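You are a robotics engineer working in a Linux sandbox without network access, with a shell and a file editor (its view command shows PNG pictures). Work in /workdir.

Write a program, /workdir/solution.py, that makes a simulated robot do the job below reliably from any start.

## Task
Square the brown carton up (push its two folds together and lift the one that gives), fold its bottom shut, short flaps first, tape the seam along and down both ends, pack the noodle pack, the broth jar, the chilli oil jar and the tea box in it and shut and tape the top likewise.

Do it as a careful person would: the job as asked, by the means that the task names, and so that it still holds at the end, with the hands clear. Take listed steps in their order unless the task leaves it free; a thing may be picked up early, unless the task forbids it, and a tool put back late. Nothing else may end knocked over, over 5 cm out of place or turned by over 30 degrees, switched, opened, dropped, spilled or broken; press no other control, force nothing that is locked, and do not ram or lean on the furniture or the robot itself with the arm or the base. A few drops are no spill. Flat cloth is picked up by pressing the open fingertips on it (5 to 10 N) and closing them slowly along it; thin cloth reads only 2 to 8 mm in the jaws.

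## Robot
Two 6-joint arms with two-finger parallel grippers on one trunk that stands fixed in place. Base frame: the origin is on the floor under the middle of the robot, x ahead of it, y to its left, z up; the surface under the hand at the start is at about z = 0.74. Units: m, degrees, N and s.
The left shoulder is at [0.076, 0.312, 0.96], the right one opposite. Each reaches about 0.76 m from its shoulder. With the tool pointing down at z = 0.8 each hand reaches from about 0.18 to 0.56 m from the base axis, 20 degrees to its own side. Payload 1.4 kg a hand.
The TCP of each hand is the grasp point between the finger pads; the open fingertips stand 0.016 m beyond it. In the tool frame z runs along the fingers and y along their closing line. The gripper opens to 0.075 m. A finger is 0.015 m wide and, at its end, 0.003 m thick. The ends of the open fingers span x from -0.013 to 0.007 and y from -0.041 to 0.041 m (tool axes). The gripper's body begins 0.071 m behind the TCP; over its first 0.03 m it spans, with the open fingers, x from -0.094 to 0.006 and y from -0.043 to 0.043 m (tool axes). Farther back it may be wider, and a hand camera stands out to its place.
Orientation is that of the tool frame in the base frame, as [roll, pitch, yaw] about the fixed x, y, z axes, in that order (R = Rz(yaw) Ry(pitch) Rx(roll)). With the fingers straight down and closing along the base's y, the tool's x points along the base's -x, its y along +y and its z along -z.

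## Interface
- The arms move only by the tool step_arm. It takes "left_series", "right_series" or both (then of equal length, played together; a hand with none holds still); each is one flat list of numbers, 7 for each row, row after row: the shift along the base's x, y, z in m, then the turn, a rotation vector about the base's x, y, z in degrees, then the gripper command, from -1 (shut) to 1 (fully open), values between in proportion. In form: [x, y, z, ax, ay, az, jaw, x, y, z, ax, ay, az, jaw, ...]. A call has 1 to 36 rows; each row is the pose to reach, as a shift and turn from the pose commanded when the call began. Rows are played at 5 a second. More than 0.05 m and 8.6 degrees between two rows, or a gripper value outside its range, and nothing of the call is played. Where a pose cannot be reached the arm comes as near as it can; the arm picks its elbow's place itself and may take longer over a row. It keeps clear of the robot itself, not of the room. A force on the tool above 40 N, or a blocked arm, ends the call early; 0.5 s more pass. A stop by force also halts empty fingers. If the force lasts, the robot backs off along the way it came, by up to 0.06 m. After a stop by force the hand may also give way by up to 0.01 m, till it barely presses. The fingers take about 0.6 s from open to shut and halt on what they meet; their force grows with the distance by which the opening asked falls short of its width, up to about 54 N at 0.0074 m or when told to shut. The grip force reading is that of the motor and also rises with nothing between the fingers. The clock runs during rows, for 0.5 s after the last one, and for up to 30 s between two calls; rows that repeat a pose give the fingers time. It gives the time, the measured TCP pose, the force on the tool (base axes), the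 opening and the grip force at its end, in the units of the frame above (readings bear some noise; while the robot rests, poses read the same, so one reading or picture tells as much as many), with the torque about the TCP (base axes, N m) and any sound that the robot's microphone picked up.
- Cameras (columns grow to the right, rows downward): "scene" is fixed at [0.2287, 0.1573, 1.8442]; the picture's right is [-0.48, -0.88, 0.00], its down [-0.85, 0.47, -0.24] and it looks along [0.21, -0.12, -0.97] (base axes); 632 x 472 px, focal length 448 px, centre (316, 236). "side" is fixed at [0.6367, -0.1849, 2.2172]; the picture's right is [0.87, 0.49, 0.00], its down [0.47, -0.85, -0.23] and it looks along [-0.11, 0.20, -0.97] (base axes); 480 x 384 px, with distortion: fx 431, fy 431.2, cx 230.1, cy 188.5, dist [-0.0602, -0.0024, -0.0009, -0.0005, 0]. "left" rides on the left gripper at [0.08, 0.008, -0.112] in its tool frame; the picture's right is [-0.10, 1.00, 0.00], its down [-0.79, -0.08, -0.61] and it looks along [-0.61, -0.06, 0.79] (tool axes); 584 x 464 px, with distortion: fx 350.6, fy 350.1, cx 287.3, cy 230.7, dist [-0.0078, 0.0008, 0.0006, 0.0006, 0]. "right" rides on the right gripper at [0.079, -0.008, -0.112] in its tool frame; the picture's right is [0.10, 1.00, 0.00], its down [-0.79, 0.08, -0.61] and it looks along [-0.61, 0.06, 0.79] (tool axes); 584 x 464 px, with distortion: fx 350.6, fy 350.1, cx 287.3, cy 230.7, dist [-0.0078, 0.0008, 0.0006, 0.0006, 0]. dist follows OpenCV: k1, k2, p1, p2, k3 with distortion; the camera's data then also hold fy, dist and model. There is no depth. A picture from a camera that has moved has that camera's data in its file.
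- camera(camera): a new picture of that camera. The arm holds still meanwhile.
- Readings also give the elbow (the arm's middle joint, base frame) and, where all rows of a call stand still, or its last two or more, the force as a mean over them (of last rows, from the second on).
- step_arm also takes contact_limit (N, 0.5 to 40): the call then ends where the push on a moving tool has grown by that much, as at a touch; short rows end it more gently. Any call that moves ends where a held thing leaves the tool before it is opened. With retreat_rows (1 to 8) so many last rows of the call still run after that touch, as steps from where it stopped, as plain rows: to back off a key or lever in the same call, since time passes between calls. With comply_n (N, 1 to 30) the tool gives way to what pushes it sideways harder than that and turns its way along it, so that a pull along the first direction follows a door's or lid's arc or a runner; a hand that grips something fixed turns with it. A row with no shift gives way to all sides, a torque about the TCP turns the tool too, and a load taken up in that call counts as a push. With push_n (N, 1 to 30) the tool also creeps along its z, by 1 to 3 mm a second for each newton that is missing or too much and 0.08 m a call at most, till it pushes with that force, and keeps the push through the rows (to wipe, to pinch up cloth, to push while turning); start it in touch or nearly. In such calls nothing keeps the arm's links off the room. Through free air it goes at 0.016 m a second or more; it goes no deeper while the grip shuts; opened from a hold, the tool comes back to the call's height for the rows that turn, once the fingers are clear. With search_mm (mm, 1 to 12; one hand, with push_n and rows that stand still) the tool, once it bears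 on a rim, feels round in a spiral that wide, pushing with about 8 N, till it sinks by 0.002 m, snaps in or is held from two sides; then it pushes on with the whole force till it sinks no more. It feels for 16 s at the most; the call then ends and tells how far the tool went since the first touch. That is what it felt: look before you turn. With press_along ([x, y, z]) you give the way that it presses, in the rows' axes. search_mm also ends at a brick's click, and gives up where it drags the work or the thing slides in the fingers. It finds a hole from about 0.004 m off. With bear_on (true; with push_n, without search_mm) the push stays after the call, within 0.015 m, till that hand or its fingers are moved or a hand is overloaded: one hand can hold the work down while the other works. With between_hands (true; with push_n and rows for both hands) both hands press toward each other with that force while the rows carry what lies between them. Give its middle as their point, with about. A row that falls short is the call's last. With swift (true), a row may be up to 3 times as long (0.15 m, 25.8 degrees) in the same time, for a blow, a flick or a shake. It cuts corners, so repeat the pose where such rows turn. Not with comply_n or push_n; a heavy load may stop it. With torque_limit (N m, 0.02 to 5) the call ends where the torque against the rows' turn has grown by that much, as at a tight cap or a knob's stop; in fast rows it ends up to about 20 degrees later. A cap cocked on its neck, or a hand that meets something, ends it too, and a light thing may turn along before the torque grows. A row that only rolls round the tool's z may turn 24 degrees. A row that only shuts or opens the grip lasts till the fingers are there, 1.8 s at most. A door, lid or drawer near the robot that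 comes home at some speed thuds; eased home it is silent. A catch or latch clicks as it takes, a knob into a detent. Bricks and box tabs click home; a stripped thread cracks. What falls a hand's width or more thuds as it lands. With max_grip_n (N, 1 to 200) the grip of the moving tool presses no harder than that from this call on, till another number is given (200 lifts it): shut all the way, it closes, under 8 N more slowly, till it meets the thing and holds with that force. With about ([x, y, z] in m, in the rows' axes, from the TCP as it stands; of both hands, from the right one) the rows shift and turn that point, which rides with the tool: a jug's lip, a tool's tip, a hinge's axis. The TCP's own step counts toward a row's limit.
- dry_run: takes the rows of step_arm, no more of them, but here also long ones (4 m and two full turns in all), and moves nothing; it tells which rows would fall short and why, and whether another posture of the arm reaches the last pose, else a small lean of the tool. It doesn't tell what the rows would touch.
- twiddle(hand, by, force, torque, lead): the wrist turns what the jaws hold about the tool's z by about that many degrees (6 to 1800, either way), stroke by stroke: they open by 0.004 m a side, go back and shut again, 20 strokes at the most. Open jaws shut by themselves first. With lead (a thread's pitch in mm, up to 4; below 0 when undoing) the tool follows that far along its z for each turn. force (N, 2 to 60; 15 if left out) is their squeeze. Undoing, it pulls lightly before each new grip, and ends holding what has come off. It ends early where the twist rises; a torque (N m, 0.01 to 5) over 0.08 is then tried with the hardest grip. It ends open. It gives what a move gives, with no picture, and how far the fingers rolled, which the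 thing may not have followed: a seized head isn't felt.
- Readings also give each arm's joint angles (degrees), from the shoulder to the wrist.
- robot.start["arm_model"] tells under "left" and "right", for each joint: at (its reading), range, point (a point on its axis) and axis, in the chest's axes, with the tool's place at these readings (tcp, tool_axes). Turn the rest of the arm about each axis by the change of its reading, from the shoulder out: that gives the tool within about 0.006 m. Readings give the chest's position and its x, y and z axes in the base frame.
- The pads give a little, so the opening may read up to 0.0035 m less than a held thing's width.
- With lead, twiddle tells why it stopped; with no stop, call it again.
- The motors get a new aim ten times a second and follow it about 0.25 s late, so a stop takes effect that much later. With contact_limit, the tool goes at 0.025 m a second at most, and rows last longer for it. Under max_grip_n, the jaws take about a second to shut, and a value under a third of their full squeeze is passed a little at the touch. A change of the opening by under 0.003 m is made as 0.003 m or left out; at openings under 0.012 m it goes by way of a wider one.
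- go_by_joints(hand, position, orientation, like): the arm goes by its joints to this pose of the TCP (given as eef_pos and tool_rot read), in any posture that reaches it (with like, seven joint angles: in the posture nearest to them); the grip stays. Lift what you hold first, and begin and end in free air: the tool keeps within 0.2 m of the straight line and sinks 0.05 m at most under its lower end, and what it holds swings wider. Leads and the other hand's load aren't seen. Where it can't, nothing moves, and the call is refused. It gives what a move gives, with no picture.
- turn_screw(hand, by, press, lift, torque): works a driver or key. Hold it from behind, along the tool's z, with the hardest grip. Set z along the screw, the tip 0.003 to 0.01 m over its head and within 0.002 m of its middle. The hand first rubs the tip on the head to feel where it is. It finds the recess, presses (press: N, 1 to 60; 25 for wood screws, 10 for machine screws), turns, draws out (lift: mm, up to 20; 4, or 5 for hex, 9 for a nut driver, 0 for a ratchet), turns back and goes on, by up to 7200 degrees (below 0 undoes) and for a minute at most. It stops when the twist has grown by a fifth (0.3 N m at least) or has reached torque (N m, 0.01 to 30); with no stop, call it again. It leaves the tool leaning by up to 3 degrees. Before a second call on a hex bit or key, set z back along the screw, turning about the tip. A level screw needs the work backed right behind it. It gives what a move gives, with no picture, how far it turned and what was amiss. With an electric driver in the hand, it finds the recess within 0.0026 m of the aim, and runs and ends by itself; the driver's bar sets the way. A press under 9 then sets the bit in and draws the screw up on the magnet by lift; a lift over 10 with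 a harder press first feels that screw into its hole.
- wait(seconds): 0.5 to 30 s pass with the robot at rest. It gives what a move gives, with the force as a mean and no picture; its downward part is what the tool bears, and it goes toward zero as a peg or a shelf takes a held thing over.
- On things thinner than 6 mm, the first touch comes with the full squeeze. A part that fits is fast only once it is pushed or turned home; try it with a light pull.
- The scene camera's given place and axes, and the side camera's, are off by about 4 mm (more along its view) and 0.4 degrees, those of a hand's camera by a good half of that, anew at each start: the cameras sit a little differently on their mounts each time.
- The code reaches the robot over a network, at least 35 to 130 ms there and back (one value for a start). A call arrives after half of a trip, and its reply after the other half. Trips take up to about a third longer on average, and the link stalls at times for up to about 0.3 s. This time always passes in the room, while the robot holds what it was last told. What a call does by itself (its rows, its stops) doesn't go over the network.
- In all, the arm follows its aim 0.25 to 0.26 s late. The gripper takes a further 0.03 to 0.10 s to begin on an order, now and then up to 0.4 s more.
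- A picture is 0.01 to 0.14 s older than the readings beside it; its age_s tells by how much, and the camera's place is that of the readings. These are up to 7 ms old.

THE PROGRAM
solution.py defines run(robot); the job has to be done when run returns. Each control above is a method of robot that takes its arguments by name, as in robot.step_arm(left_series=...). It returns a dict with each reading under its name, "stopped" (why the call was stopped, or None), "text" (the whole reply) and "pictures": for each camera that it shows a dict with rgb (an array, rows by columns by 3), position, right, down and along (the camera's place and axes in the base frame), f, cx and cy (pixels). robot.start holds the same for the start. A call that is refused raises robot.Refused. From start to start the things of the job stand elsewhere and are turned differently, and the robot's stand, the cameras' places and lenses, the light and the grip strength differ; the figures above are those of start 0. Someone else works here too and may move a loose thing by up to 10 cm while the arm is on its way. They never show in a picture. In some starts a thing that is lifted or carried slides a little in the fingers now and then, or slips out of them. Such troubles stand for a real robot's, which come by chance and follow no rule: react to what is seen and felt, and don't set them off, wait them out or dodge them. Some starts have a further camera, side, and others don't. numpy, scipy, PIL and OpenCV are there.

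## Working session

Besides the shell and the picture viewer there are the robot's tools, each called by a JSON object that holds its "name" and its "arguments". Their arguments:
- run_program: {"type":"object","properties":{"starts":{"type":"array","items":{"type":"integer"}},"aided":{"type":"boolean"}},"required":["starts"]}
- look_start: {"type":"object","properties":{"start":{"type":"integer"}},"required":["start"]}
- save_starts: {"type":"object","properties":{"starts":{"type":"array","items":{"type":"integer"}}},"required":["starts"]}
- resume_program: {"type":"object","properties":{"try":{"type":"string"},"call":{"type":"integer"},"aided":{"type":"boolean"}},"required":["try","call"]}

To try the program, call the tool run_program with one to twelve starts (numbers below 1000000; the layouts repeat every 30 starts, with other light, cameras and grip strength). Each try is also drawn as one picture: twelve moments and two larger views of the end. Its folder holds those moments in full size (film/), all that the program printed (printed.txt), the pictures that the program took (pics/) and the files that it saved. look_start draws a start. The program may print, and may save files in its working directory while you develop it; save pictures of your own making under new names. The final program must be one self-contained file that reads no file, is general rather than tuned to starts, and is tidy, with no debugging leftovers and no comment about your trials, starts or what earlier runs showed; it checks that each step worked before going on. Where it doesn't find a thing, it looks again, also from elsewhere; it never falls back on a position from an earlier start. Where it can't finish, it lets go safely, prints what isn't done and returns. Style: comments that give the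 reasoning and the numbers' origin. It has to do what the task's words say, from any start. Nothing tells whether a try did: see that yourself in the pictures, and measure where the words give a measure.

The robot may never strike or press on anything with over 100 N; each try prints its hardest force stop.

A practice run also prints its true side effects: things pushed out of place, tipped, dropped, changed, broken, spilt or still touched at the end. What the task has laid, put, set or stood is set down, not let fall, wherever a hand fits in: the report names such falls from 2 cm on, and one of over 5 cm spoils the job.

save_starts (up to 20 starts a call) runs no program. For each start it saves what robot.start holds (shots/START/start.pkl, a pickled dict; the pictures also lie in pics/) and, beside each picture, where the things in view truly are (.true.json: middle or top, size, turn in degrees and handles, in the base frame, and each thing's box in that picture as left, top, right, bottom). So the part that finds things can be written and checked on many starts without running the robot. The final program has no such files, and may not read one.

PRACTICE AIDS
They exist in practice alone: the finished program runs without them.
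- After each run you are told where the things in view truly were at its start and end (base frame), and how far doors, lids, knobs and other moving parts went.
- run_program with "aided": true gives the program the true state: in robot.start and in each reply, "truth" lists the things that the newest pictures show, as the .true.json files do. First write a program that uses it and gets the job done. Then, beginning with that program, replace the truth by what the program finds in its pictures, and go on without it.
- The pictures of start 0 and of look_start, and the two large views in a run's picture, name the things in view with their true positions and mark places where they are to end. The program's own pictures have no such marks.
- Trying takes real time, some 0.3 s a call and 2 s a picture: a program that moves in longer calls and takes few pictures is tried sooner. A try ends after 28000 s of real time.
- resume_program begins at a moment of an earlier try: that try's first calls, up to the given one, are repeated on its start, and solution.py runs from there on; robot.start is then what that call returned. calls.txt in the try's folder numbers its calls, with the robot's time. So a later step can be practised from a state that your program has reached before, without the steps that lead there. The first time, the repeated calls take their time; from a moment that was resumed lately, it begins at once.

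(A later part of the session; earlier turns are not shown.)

```bash
cd /workdir && cat src/i_fold.py
```

```text
# ---------------------------------------------------------------- folding


class Lid:
    """The upper end of the standing carton, where it was last seen."""

    def __init__(self, carton):
        self.carton = carton
        self.along, self.across = seam(carton)
        self.middle = carton.centre + HINGE[1] * Z

    def at(self, along, across, up):
        """A place by its distances from the middle of the shut short flaps."""
        return self.middle + along * self.along + across * self.across + up * Z

    def flap(self, out):
        """Where the carton's state has the angle of the flap on one side."""
        sides = np.array([-Z, X, Z, -X]) @ self.carton.pose()[1].T
        return (BOTTOM if self.carton.posture == 'bottom up' else TOP) + int((sides @ out).argmax())

    def angles(self, out):
        """The angles of the flap on one side and of the one that faces it."""
        return self.carton.state[[self.flap(out), self.flap(-out)]]

    def expect(self, angle, *sides):
        self.carton.state[[self.flap(out) for out in sides]] = angle

    def look(self, scene):
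        """See the carton and the angles of these flaps anew."""
        watch(scene, **{'bottom' if self.carton.posture == 'bottom up' else 'top': 12})
        return Lid(self.carton)

    def glimpse(self, scene):
        """See the carton anew between hands that stay where they are, if enough of it shows."""
        with contextlib.suppress(Lost):
            scene.locate(self.carton)
            note('glimpse', cstate())
        return Lid(self.carton)


class Flap:
    """The way of a fingertip that folds a flap.

    It is given by a place on the hinge, the level way out from the carton, and a function of the
    flap's angle that gives the tool's axes. Toward the end, the tip may slide along the hinge.
    """

    def __init__(self, hinge, out, axes, slide=0):
        self.hinge, self.out, self.axes, self.slide = hinge, out, axes, slide

    def turned(self, angle):
        return turn(angle * cross(self.out, Z))

    def pose(self, angle, gap=0.005, radius=0.053):
        """The tip runs on the outer face, 17 mm from the flap's edge."""
        return (self.hinge + self.slide * np.interp(angle, (25, 80), (0, 1))
                + self.turned(angle) @ (radius * Z + gap * self.out), self.axes(angle))

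    def place(self, p):
        """How far in from the hinge and above it a point is."""
        return (self.hinge - p) @ self.out, p[2] - self.hinge[2]

    def tamed(self, push, give, angle, radius):
        """A push less what would slide a springy tip far up or down the flap, once its friction yields.

        A tip that has slid toward the hinge, where it lacks lever, may be pushed up the harder.
        """
        out, up = self.turned(angle) @ self.out, self.turned(angle) @ Z
        slide = give @ up - give @ out * (up @ give @ out) / (out @ give @ out)
        return push - up * (slide @ push - np.clip(slide @ push, -0.015, max(0.002, 0.028 - radius / 2))) / (slide @ up)

    def way_out(self, angle):
        """The tip follows the flap as it springs back, and leaves."""
        back = np.linspace(angle - 12, 0.4 * angle, 4)
        return [To(*self.pose(a), push=0 * Z, speed=0.05) for a in back] + [
            To(self.pose(back[-1])[0] + 0.03 * Z + 0.07 * self.out)]


def crease(scene, flaps, until, push, now=0, slope=0):
    """Hands that are at their flaps fold them up to an angle; gives the angle, or 0 if they met nothing.

    Push has the force with which each hand starts. A hand that has no flap holds against the
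    other, and what more that takes of it goes downward by a slope.
    """
    rig, first, out, load, most = scene.rig, dict(push), next(iter(flaps.values())).out, 0, 0
    rig.go({h: [To(*flap.pose(now, 0.012), speed=0.06)] for h, flap in flaps.items()}, rest=0.2)
    rig.settle(*(h for h in flaps if not h.push.any()), within=0.004)
    for _ in range(int((until - now) / 14) + 7):
        before, goal = now, min(now + 14, until)
        if not rig.go({h: [To(*flaps[h].pose(goal) if h in flaps else (), push=push[h], speed=0.04)] for h in push}):
            break
        slid = sum(level(h.at - h.aim) for h in push if h not in flaps)
        inward, up = np.mean([flap.place(h.at - slid) for h, flap in flaps.items()], 0)
        radius = np.hypot(inward, up)
        now = np.degrees(np.arctan2(inward, up) + np.arctan(0.005 / radius))
        load = np.mean([-h.force @ flap.turned(now) @ flap.out for h, flap in flaps.items()])
        most = max(most, load)
        TRACE.append(f'{now:.0f}:{load:.1f}'+''.join(f'/{h.force@out:.0f},{h.force[2]:.0f}' for h in push if h not in flaps)); note(*[np.round(x,1) for h in push for x in (h.force,1000*(h.at-h.aim))],cstate().split('shear')[-1])
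        # Each step starts from the force that the last one took, so the soft arms do not lag.
        for h in push:
            if h in flaps:
                force = flaps[h].tamed(flaps[h].turned(min(10, now - before)) @ h.force, h.give, min(now + 7, until), radius)
                push[h] = force * min(1.15 if now - before < 5 else 1, 14 / norm(force))
            else:
                push[h] = first[h] + np.clip((h.force - first[h]) @ out, -2, 9) * (out - slope * Z)
        if now > until - (6 if load < 12 else 10) or radius < 0.025 or load < 0.5 < most - 2.5:
            break
    if now > 80:
        # A little more force takes them to their ends, however the carton has slid.
        rig.go({h: [To(*flap.pose(until), push=h.force - 3 * flap.turned(until) @ flap.out, time=0.8)]
                for h, flap in flaps.items()})
    note(*TRACE); TRACE.clear()
    return now if load > 1 else 0           # a crease takes 2.5 N at the least


def square_tube(scene):
    """Bring the tube to its place with its walls square or a little beyond.

    Short of square, it falls flat again at the least push.
    """
    carton = scene.carton
    for _ in range(5):
        shear = carton.state[SHEAR]
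        if 87 < shear < 103 and norm(level(carton.centre - FOLD_AT)) < 0.03 and abs(heading(seam(carton)[0]) - 90) < 12:
            return
        cage(scene, FOLD_AT, 90, 1 if shear > 100 else -1)
        carton.state[SHEAR] = 90
        watch(scene, shear=10)
    raise Stuck('the carton does not stay square')


def fold_shorts(scene):
    """Both hands fold the short flaps together, so that their pushes balance.

    A flap stays at 0.6 of the angle at which it was held for 10 s. At the bottom they go to their
    creases' end, to stay shut; at the top the goods are in the way.
    """
    carton = scene.carton
    until = 152 if carton.posture == 'bottom up' else 100
    for _ in range(3):
        square_tube(scene)
        lid = Lid(carton)
        # The hands start nearly level, where their tips have friction, and push along the
        # diagonal that squares the tube.
        aside = 0.025 * (carton.posture == 'bottom up' and carton.state[SHEAR] < 92)
        flaps = {h: Flap(lid.at(h.sign * HALF[1], -h.sign * aside, 0), h.sign * lid.along,
                         lambda a, h=h: leaning(h.sign * lid.along, np.interp(a, (0, 55, 100, 150), (70, 42, 36, 19))))
                 for h in scene.hands}
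        scene.left.point = scene.right.point = TIP
        scene.reach({h: flap.pose(0, 0.035) for h, flap in flaps.items()}, jaw=opening(0.04))
        angle = crease(scene, flaps, until, {h: 3 * unit(lid.middle - flap.hinge) - 0.5 * Z for h, flap in flaps.items()})
        scene.rig.wait(10)
        note(cstate())
        scene.rig.go({h: flap.way_out(angle or until) for h, flap in flaps.items()})
        carton.state[SHEAR] = 90    # the flaps between the walls keep them square from now on
        lid.expect(0.6 * angle, lid.along, -lid.along)
        if min(lid.look(scene).angles(lid.along)) > 40 and angle > until - 12:
            return
    raise Stuck('the short flaps do not stay folded')


def long_flaps(scene, lid, aside=0):
    """The hands' ways on the long flaps: the left one's on the far flap, the right one's in line with it."""
    return {scene.left: Flap(lid.at(0.02, HALF[0], 0.004), lid.across,
                             lambda a: tool(-Z - (0.6 - a / 150) * lid.across - 0.8 * lid.along, lid.along)),
            scene.right: Flap(lid.at(0.02, -HALF[0], 0.004), -lid.across,
                              lambda a: leaning(Rz(a / 8) @ -lid.across, 58 - a / 4, Rz(-a / 5) @ -lid.across),
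                              -aside * lid.along)}


def push_longs(scene, lid):
    """Crease the near flap and fold the far one, each against the other hand.

    A crease gives at about 8 N and takes no more as it goes on, so of two flaps that are pushed
    alike only one would fold. The hand that holds against it pushes at half the lever.
    """
    rig, (left, right) = scene.rig, scene.hands
    flaps = long_flaps(scene, lid)
    far, near = flaps[left], flaps[right]
    left.point = right.point = TIP
    scene.reach({left: far.pose(0, 0.035, 0.032), right: near.pose(0, 0.035)}, jaw=-1)
    if max(lid.angles(lid.across)) < 25:
        left.go(To(*far.pose(5, 0.005, 0.032), speed=0.05), rest=0)
        if crease(scene, {right: near}, 62, {left: -5 * far.out - Z, right: -5 * near.out - Z}) < 45:
            return False
        lid.expect(35, near.out)
    rig.go({left: [To(*far.pose(0, 0.012), push=0 * Z, time=1.5)],
            right: [To(near.pose(lid.angles(near.out)[0] - 2, 0.005, 0.032)[0], near.axes(0), push=0 * Z, time=1.5)]})
    if crease(scene, {left: far}, 90, {left: -5 * far.out - Z, right: -4 * near.out - 2.5 * Z}, slope=0.8) < 75:
        return False
    lid.expect(90, far.out)
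    back_off(scene, {right: 0.03 * near.out + 0.02 * Z})
    return True


def push_near(scene, lid):
    """The left hand clamps the carton by its far flap, and the right one folds the near flap."""
    left, right = scene.hands
    clamp = 20 if scene.carton.posture == 'upright' else 12     # bottom up, it stands on its open flaps
    for _ in range(3):
        lid = lid.glimpse(scene)            # it has slid by up to 25 mm under the pushes
        near, now = long_flaps(scene, lid, 0.055)[right], max(0, lid.angles(-lid.across)[0] - 10)
        if not scene.rig.go({left: [To(lid.at(0.045, 0.022, 0.006), leaning(lid.along, 38), push=-clamp * Z, time=1.2)],
                             right: [To(*near.pose(now, 0.03), time=1.2)]}, rest=0):
            clamp = min(clamp, 16)          # the arm has bent so far that the robot took it for blocked
            continue
        angle = crease(scene, {right: near}, 90, {right: near.turned(now) @ lid.across * (3 if now else 5.5)}, now)
        if angle > 80:
            lid.expect(90, near.out)
            return True
        back_off(scene, {right: 0.05 * Z + 0.02 * near.out})
        right.go(To(*near.pose(0, 0.035, 0.09)))
    return False


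def lock_shorts(scene, lid):
    """Fold the far flap over short flaps that stand half open, which would jam it.

    Leaning by 49 degrees, the right hand's underside is a level bar from its heel to its tip, long
    enough to hold both short flaps down. From 45 degrees on, the long flap holds them itself.
    """
    rig, (left, right) = scene.rig, scene.hands
    heel, toe = vec(-0.094, 0, -0.055), TIP - 0.013 * X
    far = Flap(lid.at(0.005, HALF[0], 0.004), lid.across,
               lambda a: tool(-Z - (0.8 - a / 200) * lid.across - lid.along, lid.along), 0.05 * lid.along)

    def bar(s, z, lean, aside=-0.024):
        return lid.at(s, aside, z), leaning(-lid.along, lean, Z)
    left.point, right.point = TIP, heel
    scene.reach({right: bar(-0.07, 0.095, 68), left: far.pose(0, 0.035)}, jaw=-1)
    # The heel goes first, so that the toe clears the other flap's edge.
    right.go(To(*bar(-0.07, 0.035, 70), speed=0.06), To(*bar(-0.066, 0, 72), push=-3 * Z, speed=0.04),
             To(*bar(-0.043, 0, 72), push=-3 * Z + 0.5 * lid.along, speed=0.03))
    nshow('heel',right); note(cstate())
    right.point = (heel + toe) / 2
    right.go(To(*bar(0.008, -0.002, 47), push=-6 * Z, spin=15), To(*bar(0.004, -0.008, 45), push=-18 * Z, time=1.2))
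    nshow('bar',right); note(cstate());
    for _ in range(3):
        angle = crease(scene, {left: far}, 52, {left: -5 * lid.across - Z, right: 4 * lid.across - 18 * Z})
        nshow(f'far {angle:.0f}'); note(cstate())
        if angle > 38:
            break
        # The tip has gone over the flap's edge, and tries again from outside.
        left.go(To(left.at, push=0 * Z, time=0.6), To(level(left.at, lid.middle[2] + 0.09)),
                To(*far.pose(0, 0.035, 0.09)), To(*far.pose(0, 0.035)))
    else:
        return False
    # The right hand makes room, and goes on to clamp the carton by the short flap at its own end.
    held = left.force
    right.point = TIP
    rig.go({left: [To(left.at, push=0.6 * held)],
            right: [To(right.at, push=-2 * Z, time=0.8), To(*bar(0.03, 0.025, 42, -0.03), push=0 * Z, speed=0.06),
                    To(*bar(-0.07, 0.025, 35, -0.035), speed=0.1), To(*bar(-0.07, 0, 35, -0.035), push=-15 * Z, time=1.2)]})
    nshow('hop'); note(cstate())
    angle = crease(scene, {left: far}, 90, {left: held, right: 2 * lid.across - 15 * Z}, angle)
    nshow(f'far {angle:.0f}'); note(cstate())
    if angle < 75:
        return False
    near = long_flaps(scene, lid)[right]
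    rig.go({left: [To(lid.at(0.045, 0.022, 0.006), leaning(lid.along, 38), push=-12 * Z, time=1.2)],
            right: [To(right.at, push=0 * Z, time=0.6), To(*bar(-0.09, 0.1, 35, -0.035))]})
    lid.expect(90, lid.along, -lid.along, far.out)
    scene.reach({right: near.pose(0, 0.035)})
    return True


def fold_longs(scene):
    """Fold the long flaps. Let go after 8 s, they stay about half shut."""
    carton = scene.carton
    for _ in range(4):
        locking = carton.posture == 'upright' and Lid(carton).angles(seam(carton)[1])[0] < 35
        bring(scene, *((FOLD_AT + 0.012 * X, 115) if locking else (TAPE_AT, TAPE_YAW)))
        lid = Lid(carton)
        done = (lock_shorts if locking else push_longs)(scene, lid) and push_near(scene, lid)
        scene.rig.wait(8)
        note(cstate())
        scene.rig.go({h: [To(h.at + 0.04 * Z + 0.015 * h.sign * lid.across, push=0 * Z, time=1.5),
                          To(h.at + 0.07 * Z + 0.05 * h.sign * lid.across)] for h in scene.hands})
        for out in (lid.across, -lid.across):
            lid.expect(min(lid.angles(out)[0], 50), out)
        if min(lid.look(scene).angles(lid.across)) > 30 and done:
            return
    raise Stuck('the long flaps do not stay folded')


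TRACE=[]
```

```bash
cd /workdir && cat src/f_scene.py && cat src/z_run.py
```

```text
# ---------------------------------------------------------------- the scene


class Scene:
    """The things on the table, the cameras that find them, and the arms' ways between them."""

    def __init__(self, robot):
        self.rig = Rig(robot)
        self.hands = self.left, self.right = self.rig.hands
        self.cameras = {name: Camera(name, picture, getattr(self.rig, name, None))
                        for name, picture in robot.start['pictures'].items()}
        self.fixed = [c for c in self.cameras.values() if not c.hand]
        self.carton, self.gun = Carton(), tape_gun()
        self.goods = [packet('noodle pack', (0.115, 0.05, 0.042), 'cream', 180, 0.8),
                      jar('broth jar', 0.052, 0.066, 'brown', 'gold', 1.2),
                      jar('chilli oil jar', 0.044, 0.058, 'red', 'black', 0.9),
                      packet('tea box', (0.048, 0.048, 0.06), 'green', 90, 0.5)]
        self.known = []             # the things whose place is known
        self.sides = [-0.55, 0.55]  # no wall is nearer than the robot's stand needs
        self.caution = 0.015        # what the arms keep from there besides their margins
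        self.rng = np.random.default_rng(0)

    def parts(self, *but):
        return [p for t in self.known if t not in but and t.grip is None for p in t.parts()]

    def other(self, hand):
        return self.right if hand is self.left else self.left

    def room(self, hand, *but, alone=False, back=0.66):
        sides = self.sides + vec(1, -1) * self.caution
        return Room(hand, self.parts(*but), None if alone else self.other(hand), sides, back)

    def out_of_reach(self, what):
        """The error for when no move can be planned; the next plan may come nearer to the sides."""
        self.caution = max(0.0, self.caution - 0.0075)
        return Lost(f'{what} is out of reach')

    def note(self, thing, state):
        """Take in where a thing was found. The table reaches on beyond it."""
        thing.state = state
        self.known += [] if thing in self.known else [thing]
        y = np.vstack(thing.parts())[:, 1]
        self.sides = [min(self.sides[0], y.min() - 0.07), max(self.sides[1], y.max() + 0.07)]

    # ---- travelling

    def travel(self, goals, jaw=None, but=(), **options):
        """Swing hands through free air to joint angles, together if they keep to their sides."""
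        def stops(hand, route):
            widths = [] if jaw is None else [To(jaw=jaw, time=0.2)]
            # The arm cuts corners, so it halts at each.
            speed = 0.16 if hand.held else 0.22
            return widths + [s for q in route for s in (To(q=q, speed=speed, spin=60), To(q=q, time=0.2))]

        def plan(hand, alone=False):
            width = max(hand.width, 0 if jaw is None else (jaw + 1) * 0.0375)
            return self.room(hand, *but, alone=alone, **options).route(hand.q, goals[hand], width)

        def inmost(hand, route):
            swept = [q for a, b in zip([hand.q] + route, route) for q in np.linspace(a, b, 5)]
            return min((hand.sign * p[:, 1] - r).min() for p, r in (body(hand, q, hand.width) for q in swept))
        for _ in range(len(goals) + 2):
            routes = {h: plan(h, True) for h in goals} if len(goals) == 2 else {}
            if not routes or None in routes.values() or sum(inmost(h, r) for h, r in routes.items()) < 0.05:
                routes = next(({h: r} for h, r in ((h, plan(h)) for h in goals) if r), None)
            if not routes:
                raise Stuck(f'there is no clear way for the {next(iter(goals)).side} arm')
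            starts = {h: h.q for h in routes}
            done = self.rig.go({h: stops(h, r) for h, r in routes.items()})
            if any(h.held and not h.holds for h in routes):
                raise Slipped
            if done:
                goals = {h: q for h, q in goals.items() if h not in routes}
            elif self.rig.reading['stopped']:
                self.rig.go({h: [To(q=h.q + (q - h.q) * min(1, 0.04 / (stride(q, h.q) + 1e-6)))] for h, q in starts.items()})
            if not goals:
                return
        raise Stuck('something is in the way of an arm')

    def reach(self, poses, **options):
        """Bring hands' working points to poses through free air."""
        self.travel({h: h.joints(*pose) for h, pose in poses.items()}, **options)
        self.rig.settle(*poses)

    def rest(self, *hands, **options):
        self.travel({h: resting(h) for h in hands or self.hands}, **options)

    # ---- looking

    def shoot(self, camera, thing=None):
        picture = self.rig.robot.camera(camera=camera.name)['pictures'][camera.name]
        view = View(camera, self.hands, camera.joints(picture) if camera.hand else None)
        view.hide(self.parts())
        view.develop(picture['rgb'])
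        view.hide(self.parts(thing))
        return view

    def glance(self, thing, count=2):
        """Pictures from the cameras that should show the most of a thing's outline."""
        shares = {}
        for camera in self.cameras.values():
            view = View(camera, self.hands)
            view.hide(self.parts(thing))
            shares[camera] = view.worth(thing)
        best = sorted(shares, key=shares.get, reverse=True)[:count]
        return [self.shoot(c, thing) for c in best if c is best[0] or shares[c] > 0.3 * shares[best[0]]]

    def peek(self, hand, target, thing, distances, merit=None):
        """A picture of a place from a hand's camera that is brought there, or None."""
        options = viewpoints(self.room(hand), target, distances, 60 if merit else 12, self.rng)
        camera = self.cameras[hand.side]
        for q in sorted(options, key=lambda q: stride(q, hand.q) - (merit(View(camera, self.hands, q)) if merit else 0))[:4]:
            try:
                self.travel({hand: q})
            except Stuck:
                continue
            return self.shoot(camera, thing)
        return None

    def sight(self, rows, share):
        """Colours and their names at rows of points on or in the carton, for the rows that show from above.

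        If no camera shows a share of them, the hands make way, and then they go and look.
        """
        solids, middle = [Solid(part) for part in self.carton.parts()], rows.mean((0, 1))

        def seen(view):
            return np.array([unit(view.eye - middle)[2] > 0.6 and all(map(view.shows, row))
                             and not any(s.hides(row, view.eye).any() for s in solids) for row in rows])

        def merit(view):
            return 9 * seen(view).mean() + unit(view.eye - middle)[2]
        for again in (False, True):
            if again:
                self.rest()
            best = max((View(camera, self.hands) for camera in self.cameras.values()), key=merit)
            if seen(best).mean() >= share:
                view = self.shoot(best.camera, self.carton)
                break
        else:
            for hand in 2 * self.hands:
                view = self.peek(hand, middle, self.carton, (0.28, 0.42), merit)
                self.rest(hand)
                if view and seen(view).any():
                    break
            else:
                raise Stuck('no camera shows the carton from above')
        columns, lines = np.moveaxis(np.round(view.pixels(rows[seen(view)])).astype(int), -1, 0)
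        note('sight', view.camera.name, seen(view).mean())
        return cv2.blur(view.colour, (3, 3))[lines, columns], view.names[lines, columns]

    def follow(self, thing, views, spread):
        """The best fit at a thing's last place or within the 10 cm that someone may move it."""
        fit = Fit(thing, views, thing.state, spread)
        if fit.good and fit.support > 0.8:
            return fit
        yaws = thing.yaw + np.arange(-45, 46, 7.5) if thing.sweep else [0]
        score, state = search(thing, views, thing.state, 0.13, yaws)
        moved = Fit(thing, views, state, spread)
        return moved if score > 0.2 and moved.good and (moved.count > fit.count or not fit.good) else fit

    def discover(self, thing, views):
        """The best fit of a thing anywhere on the table, or None."""
        best, merit = None, 0.15
        for view in views:
            view.hide(self.parts(thing))
        for place, rest in itertools.product(blobs(thing, views, 5), thing.rests):
            if len(thing.rests) > 1:
                thing.lay(rest)
            state = np.r_[1000 * place, 0 if thing.state is None else thing.state[2:]]
            centre = thing.pose(state)[0]
            near = sorted((v for v in views if v.shows(centre)), key=lambda v: -v.worth(thing, state))[:3]
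            if not near:
                continue
            _, state = search(thing, near, state, 0.02 + 0.4 * thing.size[0], np.arange(0, thing.sweep or 1, 15))
            score, state = search(thing, near, state, 0.03, state[2] + np.arange(-10, 11, 5) * bool(thing.sweep))
            if score > merit:
                fit = Fit(thing, near, state, thing.spread)
                if fit.good and score * fit.support > merit:
                    best, merit, lying = fit, score * fit.support, rest
        if best and len(thing.rests) > 1:
            thing.lay(lying)
        return best

    def locate(self, thing, spread=None, free=()):
        """See where a thing is now; if need be, the free hands go and look. Gives the fit."""
        spread = thing.spread if spread is None else spread
        views = self.glance(thing)
        for attempt in range(6):
            fit = self.follow(thing, views, spread)
            # A small part of its outline may be taken for the wrong edges.
            if fit.good and (not free or attempt > 1 or sum(v.outline(thing, fit.state)[2] for v in views) > 0.55):
                thing.state = fit.state
                return fit
            if not free or attempt == 5:
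                break
            if attempt == 0:
                self.rest(*free)
                views = self.glance(thing)
                continue
            hand = sorted(free, key=lambda h: -h.sign * thing.centre[1])[(attempt - 1) // 2 % len(free)]
            view = self.peek(hand, thing.centre, thing, (0.26 + thing.size[0] / 2, 0.45), lambda v: v.outline(thing)[2])
            self.rest(hand)
            views = ([view] if view else []) + [self.shoot(c, thing) for c in self.fixed]
        raise Lost(f'the {thing.name} is not to be seen')

    def find(self, things, views, free):
        """Look for things all over the table: in given views, then with the free hands' cameras."""
        places = [vec(x, y, TABLE) for x, y in ((0.5, -0.38), (0.5, 0.33), (0.48, 0), (0.68, -0.2),
                                                (0.68, 0.2), (0.33, -0.3), (0.33, 0.3), (0.55, -0.5))]
        self.known = [t for t in self.known if t not in things]
        for looks in range(12):
            glimpsed = []
            for thing in things:
                fit = thing not in self.known and self.discover(thing, views)
                # A small part of an outline fits other headings too, so it is worth a closer look,
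                # and so is what may have toppled.
                if fit and (fit.seen > 0.5 and looks + 1 >= len(thing.rests) or looks > 3 or thing is self.carton):
                    self.note(thing, fit.state)
                elif fit:
                    glimpsed.append(thing.pose(fit.state)[0])
            missing = [t.name for t in things if t not in self.known]
            if not missing:
                return
            if not places:
                break
            place = min(glimpsed or places, key=lambda p: sum(v.shows(p) for v in views))
            places = [p for p in places if p is not place]
            view = self.peek(max(free, key=lambda h: h.sign * place[1]), place, None, (0.35, 0.5))
            views = views + [self.shoot(c) for c in self.fixed[:1]] + ([view] if view else [])
        raise Stuck('not found: ' + ', '.join(missing))

    def fit_held(self, hand, cameras, spread):
        """The state of a held thing as some cameras see it; None if they are unsure."""
        carried, hand.held = Carried(hand), None            # or the views would leave it out
        fit = Fit(carried, [self.shoot(c) for c in cameras], np.zeros(6), spread, sag=0)
        hand.held = carried.thing
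        note('gauge', fit.state, round(fit.support, 2), fit.count, fit.doubt)
        return fit.state if fit.good else None

    def gauge(self, hand):
        """How far a thing seems to be from its known grip, to the hand's own camera."""
        return self.fit_held(hand, [self.cameras[hand.side]], vec(3, 1.5, 6, 0, 0, 0))

    def misplacement(self, hand):
        """How far a held thing is from where it is thought to be; under a load the arms err by up to 1 cm."""
        state = self.fit_held(hand, self.fixed, vec(0, 0, 0, 8, 8, 4))
        return np.zeros(3) if state is None else state[3:] / 1000

    def regauge(self, hand):
        """Whether a thing has slipped since it was gripped; against that look, the camera's errors cancel."""
        before, now = hand.held.gauged, self.gauge(hand)
        if before is None or now is None or abs(now[2] - before[2]) < 1.5:
            return False
        hand.held.grip = Carried(hand).grip(now - before)
        return True

    def review(self):
        """See whether someone has moved any of the loose things that are in view."""
        views = [self.shoot(c) for c in self.fixed]
        for thing in (t for t in self.known if t is not self.carton):
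            for view in views:
                view.hide(self.parts(thing))
            if max(view.outline(thing)[2] for view in views) > 0.6:
                fit = self.follow(thing, views, thing.spread)
                if fit.good and norm(fit.state[:2] - thing.state[:2]) > 10:
                    thing.state = fit.state

    def survey(self):
        """Find the flat carton, calibrate arms and cameras on it, then find the other things."""
        carton = self.carton
        self.rest(jaw=1)
        for _ in range(3):
            views = [self.shoot(c) for c in self.fixed]
            self.find([carton], views, self.hands)
            self.orient(views)
            for thing in [self.gun] + self.goods:       # known things are left out of its outline
                fit = thing not in self.known and self.discover(thing, views)
                if fit:
                    self.note(thing, fit.state)
            for view in views:
                view.hide(self.parts(carton))
            before = Fit(carton, views, carton.state, carton.spread)
            for hand in self.hands:
                views += self.circle(hand)
            after = self.follow(carton, [self.shoot(c, carton) for c in self.fixed], carton.spread)
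            if before.good and norm(after.state[:3] - before.state[:3]) > 4:
                continue                                # someone moved it meanwhile
            shares = calibrate(carton, views)
            if np.median(shares) > 0.6:
                self.orient(views)
                self.find([self.gun] + self.goods, views + [self.shoot(c) for c in self.fixed], self.hands)
                return
        raise Stuck('the cameras do not agree on where the carton is')

    def circle(self, hand, count=8):
        """Pictures of the carton from arm postures that differ as much as they can."""
        options = np.array(viewpoints(self.room(hand), self.carton.centre, (0.3, 0.5), 150, self.rng))
        chosen, views = [hand.q], []
        for _ in range(count):
            apart = cdist(options / options.std(0), np.array(chosen) / options.std(0)).min(1)
            chosen.append(options[apart.argmax()])
        chosen = chosen[1:]
        while chosen:
            q = chosen.pop(int(np.argmin([stride(q, hand.q) for q in chosen])))
            try:
                self.travel({hand: q})
            except Stuck:
                continue
            views.append(self.shoot(self.cameras[hand.side], self.carton))
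        self.rest(hand)
        return views

    def orient(self, views):
        """The flat carton's outline fits either way round; the dark slots between its flaps tell."""
        def darkness(state):
            p, R = self.carton.pose(state)
            # The upper layer is a short wall and then a long one; its slots lie between them.
            slots = block(((SHORT - LONG) / 2,), np.r_[-0.105:-0.05:12j, 0.05:0.105:12j], (CARD,))
            depths = []
            for view in views:
                at = view.pixels(p + (slots[:, None] + np.linspace(-0.016, 0.016, 17)[:, None] * X) @ R.T)
                columns, rows = np.moveaxis(np.round(at[view.inside(at).all(1)]).astype(int), -1, 0)
                light = view.colour[rows, columns, 2][(view.hidden[rows, columns] == 0).all(1)]
                depths += list(np.median(light, 1) - light.min(1))
            return np.mean(depths) if depths else 0
        self.carton.state = max((self.carton.state + np.r_[0, 0, a, np.zeros(9)] for a in (0, 180)), key=darkness)
        self.carton.state[2] = wrap(self.carton.yaw + 90) - 90




def run(robot):
    scene = Scene(robot)
    for k, (name, step) in enumerate(STEPS):
        try:
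            step(scene)
        except (Stuck, robot.Refused) as reason:
            print(f'Stopped, because {reason}. Not done:', '; '.join(name for name, _ in STEPS[k:]))
            break
    let_go(scene)
```

```bash
cd /workdir && cat src/h_carton.py src/l_job.py
```

```text
# ---------------------------------------------------------------- setting the carton up

# Where the arms have the most slack: to square the carton, to fold and pack it, and to tape it.
FLAT_AT, FOLD_AT, TAPE_AT = vec(0.42, 0, TABLE), vec(0.35, 0, TABLE), vec(0.48, -0.04, TABLE)
TAPE_YAW = 150                      # the seam then points just inside the left shoulder


def leaning(out, angle, camera=None):
    """Tool axes with the fingers pointing down and the hand leaning toward a level direction."""
    return tool(-cosd(angle) * Z - sind(angle) * out, out if camera is None else camera)


def from_above(hand, p):
    """Tool axes as nearly upright as the reach to a point on the table allows."""
    back = level(mount(hand.side) - p)
    return leaning(unit(back), np.interp(norm(back), (0.4, 0.6), (5, 27)), -X)


def back_off(scene, shifts):
    """Hands that press on something ease off where they are, then move by given shifts."""
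    scene.rig.go({h: [To(h.at, push=0 * Z, time=0.6), To(h.at + shift, speed=0.1)] for h, shift in shifts.items()})


def watch(scene, **free):
    """See where the carton is; its walls' angle and its flaps' may be left open by some degrees."""
    spread = scene.carton.spread.copy()
    spread[SHEAR], spread[BOTTOM:TOP], spread[TOP:] = (free.get(k, 0) for k in ('shear', 'bottom', 'top'))
    hands = [h for h in scene.hands if not h.held]
    try:
        return scene.locate(scene.carton, spread, hands)
    except Lost:
        scene.rest(*hands)
        scene.find([scene.carton], [scene.shoot(c) for c in scene.fixed], hands)
        return scene.locate(scene.carton, spread, hands)


def drag(scene):
    """Slide the flat carton under two fingertips to the middle, its bottom flaps toward the robot."""
    carton, (left, right) = scene.carton, scene.hands
    spots = block(np.linspace(-0.15, 0.15, 11), np.linspace(-0.09, 0.09, 7), (0,))
    for _ in range(10):
        watch(scene)
        shift, twist = level(FLAT_AT - carton.centre), wrap(-90 - carton.yaw)
        if norm(shift) < 0.028 and abs(twist) < 8:
            return
        # Only the middle has been cleared for swinging it round.
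        twist = np.clip(twist, *vec(-1, 1) * (65 if norm(shift) < 0.04 else 10))
        tracks = np.array([level(carton.centre + k * shift, TABLE + 0.008) + spots @ Rz(carton.yaw + k * twist).T
                           for k in np.linspace(0, 1, 5)])
        # The tips grip card only when steep, so they go where they stay near their shoulders,
        # over the table, and far enough apart for the hands.
        far = [np.linalg.norm(tracks[..., :2] - mount(h.side)[:2], axis=2).max(0).clip(0.45)
               + (0.28 - tracks[..., 0].min(0)).clip(0) * 9 for h in scene.hands]
        apart = (tracks[:, :, None, 1] - tracks[:, None, :, 1]).min(0)
        cost = np.maximum(far[0][:, None], far[1]) + 5 * (0.17 - apart).clip(0) - 0.2 * apart
        ways = {h: tracks[:, k] for h, k in zip(scene.hands, np.unravel_index(cost.argmin(), cost.shape))}
        left.point = right.point = TIP
        scene.reach({h: (w[0] + 0.035 * Z, from_above(h, w[0])) for h, w in ways.items()}, jaw=-1)
        scene.rig.go({h: [To(w[0], speed=0.06), To(push=-7 * Z)] for h, w in ways.items()}, rest=0)
        # Pressed with 7 N, it takes 2.5 N to slide.
        time = max(0.3, *(norm(w[1] - w[0]) / 0.07 for w in ways.values()))
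        scene.rig.go({h: [To(b, from_above(h, b), push=-7 * Z + 2.5 * (b - a) / (norm(b - a) + 0.001), time=time)
                          for a, b in zip(w, w[1:])] for h, w in ways.items()})
        scene.rig.insist()
        back_off(scene, {h: 0.07 * Z + 0.04 * h.sign * Y for h in scene.hands})
        carton.put(carton.centre + shift, carton.yaw + twist)
    raise Stuck('the flat carton cannot be brought to the middle')


def open_out(scene, height):
    """Push the flat carton's folds together and lift the right one; False if it did not give.

    The right tip meets its fold at a height over the table, on the upper of the two layers.
    The creases spring back by about 47 degrees, so the walls go on to 135.
    """
    carton, rig, (left, right) = scene.carton, scene.rig, scene.hands
    u, v = Rz(carton.yaw)[:, :2].T
    middle, out = level(carton.centre), {left: -u, right: u}
    folds = {h: middle + (LONG + SHORT) / 2 * out[h] for h in out}
    left.point = right.point = TIP
    scene.reach({h: (level(folds[h] + 0.025 * out[h], TABLE + 0.035),
                     tool(-sind(50) * out[h] + 0.1 * v - cosd(50) * Z, -v)) for h in out}, jaw=-1)
    rig.go({h: [To(level(h.aim, TABLE - 0.002), push=-2 * Z, speed=0.04)] for h in out}, rest=0.4)
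    if max(abs(h.at[2] - TABLE) for h in out) > 0.018:
        back_off(scene, {h: 0.06 * Z for h in out})
        return False                # a tip has come down on something
    z, lift = {left: left.at[2] + 0.002, right: right.at[2] + height}, dict.fromkeys(out, 0)
    rig.go({h: [To(level(folds[h] + 0.012 * out[h], z[h]), push=0 * Z)] for h in out})
    rig.settle(left, right, within=0.001)
    # Only a light touch leaves the tips free to be brought to their heights.
    for force in (2, 2, 2, 4, 9):
        rig.go({h: [To(level(folds[h], z[h]), push=lift[h] * Z - force * out[h], time=0.8)] for h in out}, rest=0.4)
        folds = {h: h.at for h in out}
        lift = {h: lift[h] + np.clip(250 * (z[h] - h.at[2]), -1, 1) for h in out}
        note('tips', force, *[f'{1000*(h.at[2]-z[h]):.1f}' for h in out])
    corner, hinge = left.at, right.at - SHORT * u

    def arc(angle):
        return hinge + (SHORT - 0.005) * (cosd(angle) * u + sind(angle) * Z) + 0.005 * cosd(min(angle, 90)) * u
    # Nearly flat, the push has next to no lever, so it starts hard and eases as the walls rise.
    steps = ((0, 21), (3, 21), (7, 20), (14, 17), (22, 12), (30, 9))
    done = rig.go({left: [To(corner, push=force * u + (lift[left] - angle / 15) * Z, time=1.2) for angle, force in steps],
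                   right: [To(arc(angle), push=lift[right] * Z - force * u, time=1.2) for angle, force in steps]}, rest=0.4)
    # The fold goes round the lower hinge. Were the carton lifted flat, it would be 10 mm farther out.
    radius = norm(cross(right.at - hinge - (left.at - corner) @ u * u, v))
    note('radius', 1000*radius, 1000*(right.at-hinge), 1000*(left.at-corner), cstate())
    if not done or not -0.012 < radius - SHORT < 0.005:
        rig.go({left: [To(left.at, push=0 * Z, time=1.5)],
                right: [To(right.at, push=-u, time=1), To(arc(5) + 0.01 * u, push=0 * Z, speed=0.06)]})
        back_off(scene, {h: 0.06 * Z + 0.04 * out[h] for h in out})
        return False
    rig.go({left: [To(push=4 * u - 2 * Z, time=1.2), To(push=2 * u - 2 * Z)],
            right: [To(arc(42), push=-4 * u, time=1.2)]
            + [To(arc(a), push=-2 * (sind(a) * u - cosd(a) * Z), speed=0.07) for a in range(55, 136, 10)]})
    rig.wait(12)                    # the creases creep for about 10 s
    right.go(*[To(arc(a), push=0 * Z, speed=0.05) for a in range(125, 64, -10)])
    back_off(scene, {h: 0.06 * out[h] + 0.04 * Z for h in out})
    carton.state[SHEAR] = 88
    carton.put(hinge - LONG / 2 * u, carton.yaw)
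    return True


def square_up(scene):
    carton = scene.carton
    for height in (0.007, 0.008, 0.006, 0.009, 0.007, 0.005):
        drag(scene)
        if open_out(scene, height):
            watch(scene, shear=15)
            if carton.state[SHEAR] > 70:
                return
            break
        scene.rest()
        scene.review()
        clear_away(scene)
    raise Stuck('the carton does not open out')


def stand_up(scene):
    """Pinch the upper bottom flap and swing the tube onto its top end."""
    carton, (left, right) = scene.carton, scene.hands

    def pinch(frame, pitch):
        # The fingers slant in from the right, which keeps the wrist clear of its ends.
        return frame @ tool(cosd(35) * (Ry(-pitch) @ -Z) + sind(35) * Y, -Y)
    frame = Rz(carton.yaw + 90)
    top = carton.centre + frame @ vec(0, -SHORT / 2 * cosd(carton.state[SHEAR]), HALF[0])
    p, R = top + frame @ vec(-HINGE[0] - 0.05, -0.02, 0.015), pinch(frame, 65)
    right.point = TCP
    scene.travel({left: resting(left), right: right.joints(p - 0.06 * R[:, 2], R)}, jaw=1)
    right.go(To(p, speed=0.06))
    scene.rig.settle(right)
    right.go(To(jaw=-1, time=1), rest=0.6, max_grip_n=20)
    end = FOLD_AT + vec(HALF[0], -0.02, 0.208)
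    # It rolls over its far edge, and goes sideways only once it hangs: a drag would shear it.
    aside = p[1] + 0.005 - end[1]
    right.go(*[To(end + vec(x, y, z), pinch(np.eye(3), pitch), speed=0.08, spin=25) for pitch, x, y, z in (
        (45, -0.035, aside, 0.012), (20, -0.015, aside, 0.04), (0, 0, aside, 0.03), (-3, 0, 0, 0.02))],
        To(end - 0.003 * Z, push=-2 * Z, speed=0.03), rest=0.4)
    right.go(To(right.at, push=0 * Z), To(jaw=opening(0.04), time=0.8), To(right.at - 0.06 * right.R[:, 2], speed=0.08))
    carton.posture = 'bottom up'
    carton.put(FOLD_AT, -90)
    watch(scene, shear=15, bottom=4)


# ---------------------------------------------------------------- the standing carton


def seam(carton):
    """The level directions along the seam, to the left, and across it, away from the robot."""
    along = Rz(wrap(carton.yaw - 90, 180) + 90) @ X
    return along, cross(along, Z)


def cage(scene, place, yaw, diagonal=None):
    """Take two opposite corners between the open fingers and slide the carton to a place.

    Yaw is the seam's heading there. The left hand takes the far corner if the diagonal is 1 and
    the near one if it is -1; by default, that which keeps the hands most nearly side by side.
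    """
    carton, rig = scene.carton, scene.rig
    start, first = level(carton.centre), heading(seam(carton)[0])
    diagonal = diagonal or (1 if first + yaw > 180 else -1)
    # The tips go 20 mm under the walls' top, and the hands lean enough to clear standing flaps.
    z, width = carton.centre[2] + HINGE[1] - 0.02, 0.055

    def hold(hand, k, gap=0.0, skew=0.0):
        now = first + k * (yaw - first)
        frame = Rz(now) @ np.diag([hand.sign, -hand.sign * diagonal, 1])
        # The wrists have slack only when they lean to their own sides, however the corner faces.
        slant = np.clip(diagonal * (now - 90 - 8 * hand.sign), 21, 65)
        corner = frame @ vec(HALF[1] + skew, HALF[0], 0)
        p = corner + frame @ vec(gap - width / 2 * sind(slant), gap - width / 2 * cosd(slant), 0)
        return (level(start + k * (place - start) + p, z), leaning(frame @ Rz(slant) @ X, 49),
                -2.5 * unit(corner))
    # Where the walls are not yet square, the corners stand out along the seam.
    skew = SHORT / 2 * abs(cosd(carton.state[SHEAR]))
    for hand in scene.hands:
        hand.point = TIP - 0.013 * X        # the fingertips' upper edge, which leads
    scene.reach({h: hold(h, 0, 0.02, skew)[:2] for h in scene.hands}, jaw=opening(width))
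    rig.go({h: [To(hold(h, 0, 0, skew)[0], speed=0.05), To(*hold(h, 0), time=1)] for h in scene.hands}, rest=0.4)
    time = max(0.2, norm(level(place - start)) / 0.07 / 4, abs(yaw - first) / 20 / 4)
    rig.go({h: [To(*hold(h, k), time=time) for k in (0.25, 0.5, 0.75, 1)] for h in scene.hands}, rest=0.4)
    rig.insist()
    back_off(scene, {h: hold(h, 1, 0.025)[0] - hold(h, 1)[0] + 0.015 * Z for h in scene.hands})
    carton.put(place, carton.yaw + yaw - first)


def bring(scene, place, yaw, leeway=1):
    """Slide the standing carton until it is seen at a place, with its seam at a heading."""
    carton = scene.carton
    for tolerance in (leeway, 1, 1.3, 1.6):
        watch(scene)
        twist = yaw - heading(seam(carton)[0])
        if norm(level(carton.centre - place)) < 0.02 * tolerance and abs(twist) < 4.5 * tolerance:
            return
        cage(scene, place, yaw + np.clip(twist / 2, -2, 2))        # it trails the hands by 0 to 4 degrees
    raise Stuck('the carton cannot be brought into place')


def quarter_turn(scene):
    """Clasp the carton by its end walls, lift it, roll the wrists and set it on its next face.

    The tips have friction only within 15 degrees of square to the wall. So flat, the hands clear
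    the table for a quarter of a turn.
    """
    carton, rig = scene.carton, scene.rig
    along, across = seam(carton)
    lying = carton.posture == 'lying'
    # Near its centre of weight, and just high enough for the hands' bodies.
    offset = 0.014 * across + 0.016 * Z if lying else -0.02 * Z
    start = carton.centre + offset
    end = level(FOLD_AT, TABLE + (HINGE[0] if lying else HALF[0])) + turn(-90 * along) @ offset

    def clasp(hand, share, z, roll, gap=0.0):
        out = hand.sign * unit(along + share * (Y - along))
        return (level(start + share * (end - start), z) + (HALF[1] + 0.002 + gap) * out,
                leaning(out, np.interp(z, (start[2], 0.86), (78, 81)), Ry(roll) @ -X), -7.5 * out)
    scene.left.point = scene.right.point = TIP
    scene.reach({h: clasp(h, 0, start[2], 90, 0.03)[:2] for h in scene.hands}, jaw=-1)
    rig.go({h: [To(clasp(h, 0, start[2], 90)[0], speed=0.04), To(*clasp(h, 0, start[2], 90))]
            for h in scene.hands}, rest=0.4)
    # Its corners sweep 0.12 m round the tips.
    way = ((0.1, 0.875, 88), (0.5, 0.885, 45), (1, 0.86, 0), (1, end[2] - 0.003, -3))
    rig.go({h: [To(*clasp(h, *stop), speed=0.05, spin=30) for stop in way] for h in scene.hands}, rest=0.4)
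    back_off(scene, {h: 0.04 * h.sign * Y + 0.01 * Z for h in scene.hands})
    carton.posture = 'upright' if lying else 'lying'
    carton.put(FOLD_AT, -90)


def is_open(scene):
    """Whether a fingertip goes into the carton from above; it looks much alike on each of its faces."""
    hand, corners = scene.left, np.vstack(scene.carton.parts())
    hand.point, middle = TIP, level(corners.max(0) + corners.min(0), 2 * TABLE) / 2
    scene.reach({hand: (middle + 0.19 * Z, from_above(hand, middle))}, jaw=-1)
    # The lying carton is the lowest. Aimed 22 mm under its upper wall, the tip presses on it with 9 N.
    hand.go(To(middle + (2 * HALF[0] - 0.022) * Z, speed=0.04), rest=0.4)
    short = hand.at[2] - hand.aim[2]
    note('poke', 1000*short, cstate())
    back_off(scene, {hand: 0.07 * Z})
    return short < 0.011


def taped_share(scene):
    """How much of the middle line of the carton's upper face is taped, of 12 places along it.

    Tape is more orange than the card on both sides of it or, in its gloss, paler.
    """
    carton, (along, across) = scene.carton, seam(scene.carton)
    middle = level(carton.centre, np.vstack(carton.parts())[:, 2].max() + 0.001)
    face = scene.sight(middle + np.linspace(-0.095, 0.095, 12)[:, None, None] * along
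                       + vec(-0.052, -0.008, 0.008, 0.052)[:, None] * across, 0.9)[0]
    contrast = face[:, 1:3, None] - face[:, None, ::3]
    contrast[..., 2] = contrast[..., 2].clip(0)
    return np.mean(np.linalg.norm(contrast, axis=3).min(2).max(1) > 0.055)


def turn_over(scene):
    """Turn the taped carton onto its bottom."""
    carton = scene.carton
    scene.review()
    clear_away(scene)
    bring(scene, FOLD_AT, 90)
    for _ in range(6):
        quarter_turn(scene)
        # If it has slipped, it is on another face than expected.
        for posture in sorted(POSTURE, key=lambda name: name != carton.posture):
            carton.posture = posture
            with contextlib.suppress(Lost):
                scene.locate(carton, free=scene.hands)
                break
        if is_open(scene):
            carton.posture = 'upright'
            return
        carton.posture = 'bottom up' if taped_share(scene) > 0.5 else 'lying'
        note('face', carton.posture)
        if carton.posture == 'lying':
            watch(scene)
        else:
            bring(scene, FOLD_AT, 90)
    raise Stuck('the carton cannot be turned over')


# ---------------------------------------------------------------- the job

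STEPS = [('find the things', Scene.survey),
         ('make room', clear_away),
         ('square the carton up', square_up),
         ('stand it up', stand_up),
         ('fold the short bottom flaps', fold_shorts),
         ('fold the long bottom flaps', fold_longs),
         ('tape the bottom', tape),
         ('turn the carton over', turn_over),
         ('pack the goods', pack),
         ('fold the short top flaps', fold_shorts),
         ('fold the long top flaps', fold_longs),
         ('tape the top', tape),
         ('put the tape gun back', put_back)]


def let_go(scene):
    """Take the pressure off, set down what is held, and raise the hands clear of everything."""
    failures = (Stuck, scene.rig.robot.Refused)
    for hand in scene.hands:
        with contextlib.suppress(*failures):
            if hand.push.any():
                back_off(scene, {hand: 0.04 * Z})
    for hand in scene.hands:
        with contextlib.suppress(*failures):
            if hand.held and hand.holds:
                put_aside(scene, hand, vec(0.4, 0.45 * hand.sign), hand.held.taken[:1])
            forget_load(hand)
            scene.rest(hand, jaw=1)
```

```bash
cd /workdir && for d in runs/095_start* runs/097_start*; do echo -n "$(basename $d): "; awk '/== tlongs/{exit} /== tshorts/{f=1} f' $d/notes.txt | grep -A1 -E '^\([0-9]+\) (far|hop)' | grep shear | sed -E 's/.*in \[([^]]*), 0.748\] ([-0-9.]+) (.*)/[\1] \2 \3/; s/[bflr]b=[0-9]+ ?//g' | tr '\n' '|' | cut -c1-230; echo; done; grep -n "spread" src/c_shapes.py src/d_vision.py | head -20
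```

```text
095_start158: [0.354, 0.001] -63.0 ft=47 lt=100 rt=105|[0.354, 0.001] -63.0 ft=45 lt=84 rt=105|[0.353, 0.001] -63.0 ft=90 lt=90 rt=105|

095_start161: [0.356, -0.002] -64.0 ft=46 lt=98 rt=105|[0.355, -0.002] -63.0 ft=42 lt=83 rt=105|[0.349, -0.001] -61.0 ft=90 lt=90 rt=105|

095_start162: [0.363, -0.003] -63.0 ft=57 lt=100 rt=105|[0.363, -0.003] -63.0 ft=56 lt=86 rt=105|[0.363, -0.003] -63.0 ft=90 lt=90 rt=105|

095_start163: (545) upright [365, -2, -66, 90, 90, 90, 90, 90, 1, 61, 1, 65] shear 92 ft=51 lt=98 rt=105|(546) upright [365, -2, -66, 90, 90, 90, 90, 90, 1, 61, 1, 65] shear 92 ft=47 lt=84 rt=105|(552) upright [365, -2, -66, 90, 90, 90, 90, 90,

095_start164: [0.364, -0.004] -62.0 ft=54 lt=95 rt=104|[0.363, -0.004] -62.0 ft=53 lt=85 rt=104|[0.363, -0.004] -61.0 ft=90 lt=90 rt=104|

095_start165: [0.358, -0.001] -63.0 ft=50 lt=99 rt=105|[0.358, -0.001] -63.0 ft=43 lt=84 rt=105|[0.357, -0.001] -63.0 ft=90 lt=90 rt=105|

095_start166: [0.36, -0.001] -63.0 ft=55 lt=100 rt=105|[0.36, -0.001] -63.0 ft=53 lt=85 rt=105|[0.36, -0.001] -63.0 ft=90 lt=90 rt=105|

095_start167: [0.358, 0.007] -63.0 ft=52 lt=100 rt=105|[0.35, 0.0] -59.0 ft=48 lt=89 rt=105|[0.345, 0.0] -56.0 ft=90 lt=90 rt=105|

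095_start168: [0.361, 0.005] -62.0 ft=51 lt=101 rt=104|[0.361, 0.005] -62.0 ft=50 lt=85 rt=104|[0.361, 0.005] -62.0 ft=90 lt=90 rt=104|

095_start169: [0.361, -0.003] -64.0 ft=54 lt=99 rt=105|[0.36, -0.003] -63.0 ft=55 lt=85 rt=105|[0.351, -0.002] -59.0 ft=90 lt=90 rt=105|

095_start170: [0.361, -0.001] -62.0 ft=53 lt=99 rt=105|[0.361, -0.002] -61.0 ft=52 lt=85 rt=105|[0.361, -0.002] -61.0 ft=90 lt=90 rt=105|

095_start171: [0.363, 0.002] -64.0 ft=54 lt=100 rt=105|[0.363, 0.002] -64.0 ft=51 lt=85 rt=105|[0.363, 0.002] -64.0 ft=90 lt=90 rt=105|

097_start172: [0.358, 0.003] -64.0 ft=56 lt=99 rt=105|[0.357, 0.003] -63.0 ft=53 lt=85 rt=105|[0.351, 0.003] -61.0 ft=90 lt=90 rt=105|

097_start173: [0.358, 0.004] -64.0 ft=52 lt=102 rt=105|[0.357, 0.004] -63.0 ft=51 lt=89 rt=105|[0.35, 0.005] -60.0 ft=90 lt=90 rt=105|

097_start174: [0.353, 0.007] -63.0 ft=50 lt=98 rt=104|[0.353, 0.007] -63.0 ft=48 lt=88 rt=104|[0.353, 0.007] -63.0 ft=90 lt=90 rt=104|

097_start175: [0.355, 0.002] -64.0 ft=51 lt=100 rt=105|[0.353, 0.003] -63.0 ft=46 lt=84 rt=105|[0.347, 0.003] -60.0 ft=90 lt=90 rt=105|

097_start176: [0.359, -0.001] -63.0 ft=53 lt=100 rt=105|[0.359, -0.001] -63.0 ft=53 lt=85 rt=105|[0.358, -0.001] -62.0 ft=90 lt=90 rt=105|

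097_start177: [0.364, 0.004] -63.0 ft=48 lt=99 rt=105|[0.364, 0.004] -63.0 ft=44 lt=84 rt=105|[0.356, 0.004] -59.0 ft=90 lt=90 rt=105|

097_start178: [0.358, 0.001] -62.0 ft=51 lt=98 rt=105|[0.358, 0.001] -62.0 ft=48 lt=84 rt=105|[0.349, 0.002] -58.0 ft=90 lt=90 rt=105|

097_start179: [0.368, -0.001] -63.0 ft=52 lt=99 rt=104|[0.368, -0.001] -62.0 ft=51 lt=85 rt=104|[0.364, 0.0] -60.0 ft=90 lt=90 rt=104|

097_start180: [0.366, -0.002] -64.0 ft=49 lt=99 rt=105|[0.364, -0.003] -63.0 ft=47 lt=84 rt=105|[0.351, -0.002] -56.0 ft=90 lt=90 rt=105|

097_start205: [0.355, 0.006] -61.0 ft=42 lt=99 rt=105|[0.343, -0.014] -52.0 ft=22 lt=88 rt=88|[0.332, -0.016] -47.0 ft=19 lt=88 rt=88|

097_start208: [0.361, 0.01] -64.0 ft=48 lt=106 rt=104|[0.361, 0.01] -64.0 ft=44 lt=88 rt=104|[0.361, 0.01] -64.0 ft=90 lt=90 rt=104|

097_start211: [0.358, 0.006] -63.0 ft=52 lt=101 rt=105|[0.355, 0.005] -61.0 ft=50 lt=85 rt=105|[0.344, 0.005] -56.0 ft=90 lt=90 rt=105|

src/c_shapes.py:105:        self.spread = vec(40, 40, 20 * bool(self.sweep))    # what a fit may change of the state
src/c_shapes.py:193:        self.spread = np.r_[40, 40, 20, np.zeros(9)]
src/d_vision.py:27:        self.spread = ARM_SPREAD if hand else FIXED_SPREAD
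src/d_vision.py:294:    """Least squares with x held toward 0; all is in units of its spread, and outliers fade out.
src/d_vision.py:315:    def __init__(self, thing, views, state, spread, sag=0.003, reaches=(0.016, 0.008, 0.004, 0.003)):
src/d_vision.py:316:        free, eyes, views = np.flatnonzero(spread), [v.eye for v in views], [copy.copy(v) for v in views]
src/d_vision.py:324:            new[free] += x[:len(free)] * spread[free]
src/d_vision.py:343:        self.doubt[free] = np.sqrt(np.diag(covariance))[:len(free)] * spread[free]
src/d_vision.py:361:    spreads = [vec(20, 20, 3)] + [c.spread for c in cameras]
src/d_vision.py:362:    spreads += [vec(1, 1, 1, 0.2, 0.2, 0.2) * (1 if v.camera.hand else 0.01) for v in views]
src/d_vision.py:363:    slots = np.split(np.arange(sum(map(len, spreads))), np.cumsum([len(s) for s in spreads])[:-1])
src/d_vision.py:364:    spread, first = np.concatenate(spreads), carton.state.copy()
src/d_vision.py:367:        x, view = x * spread, views[k]
src/d_vision.py:384:    x = np.zeros(len(spread))
src/d_vision.py:392:        camera.error[:] = (x * spread)[slot]
```

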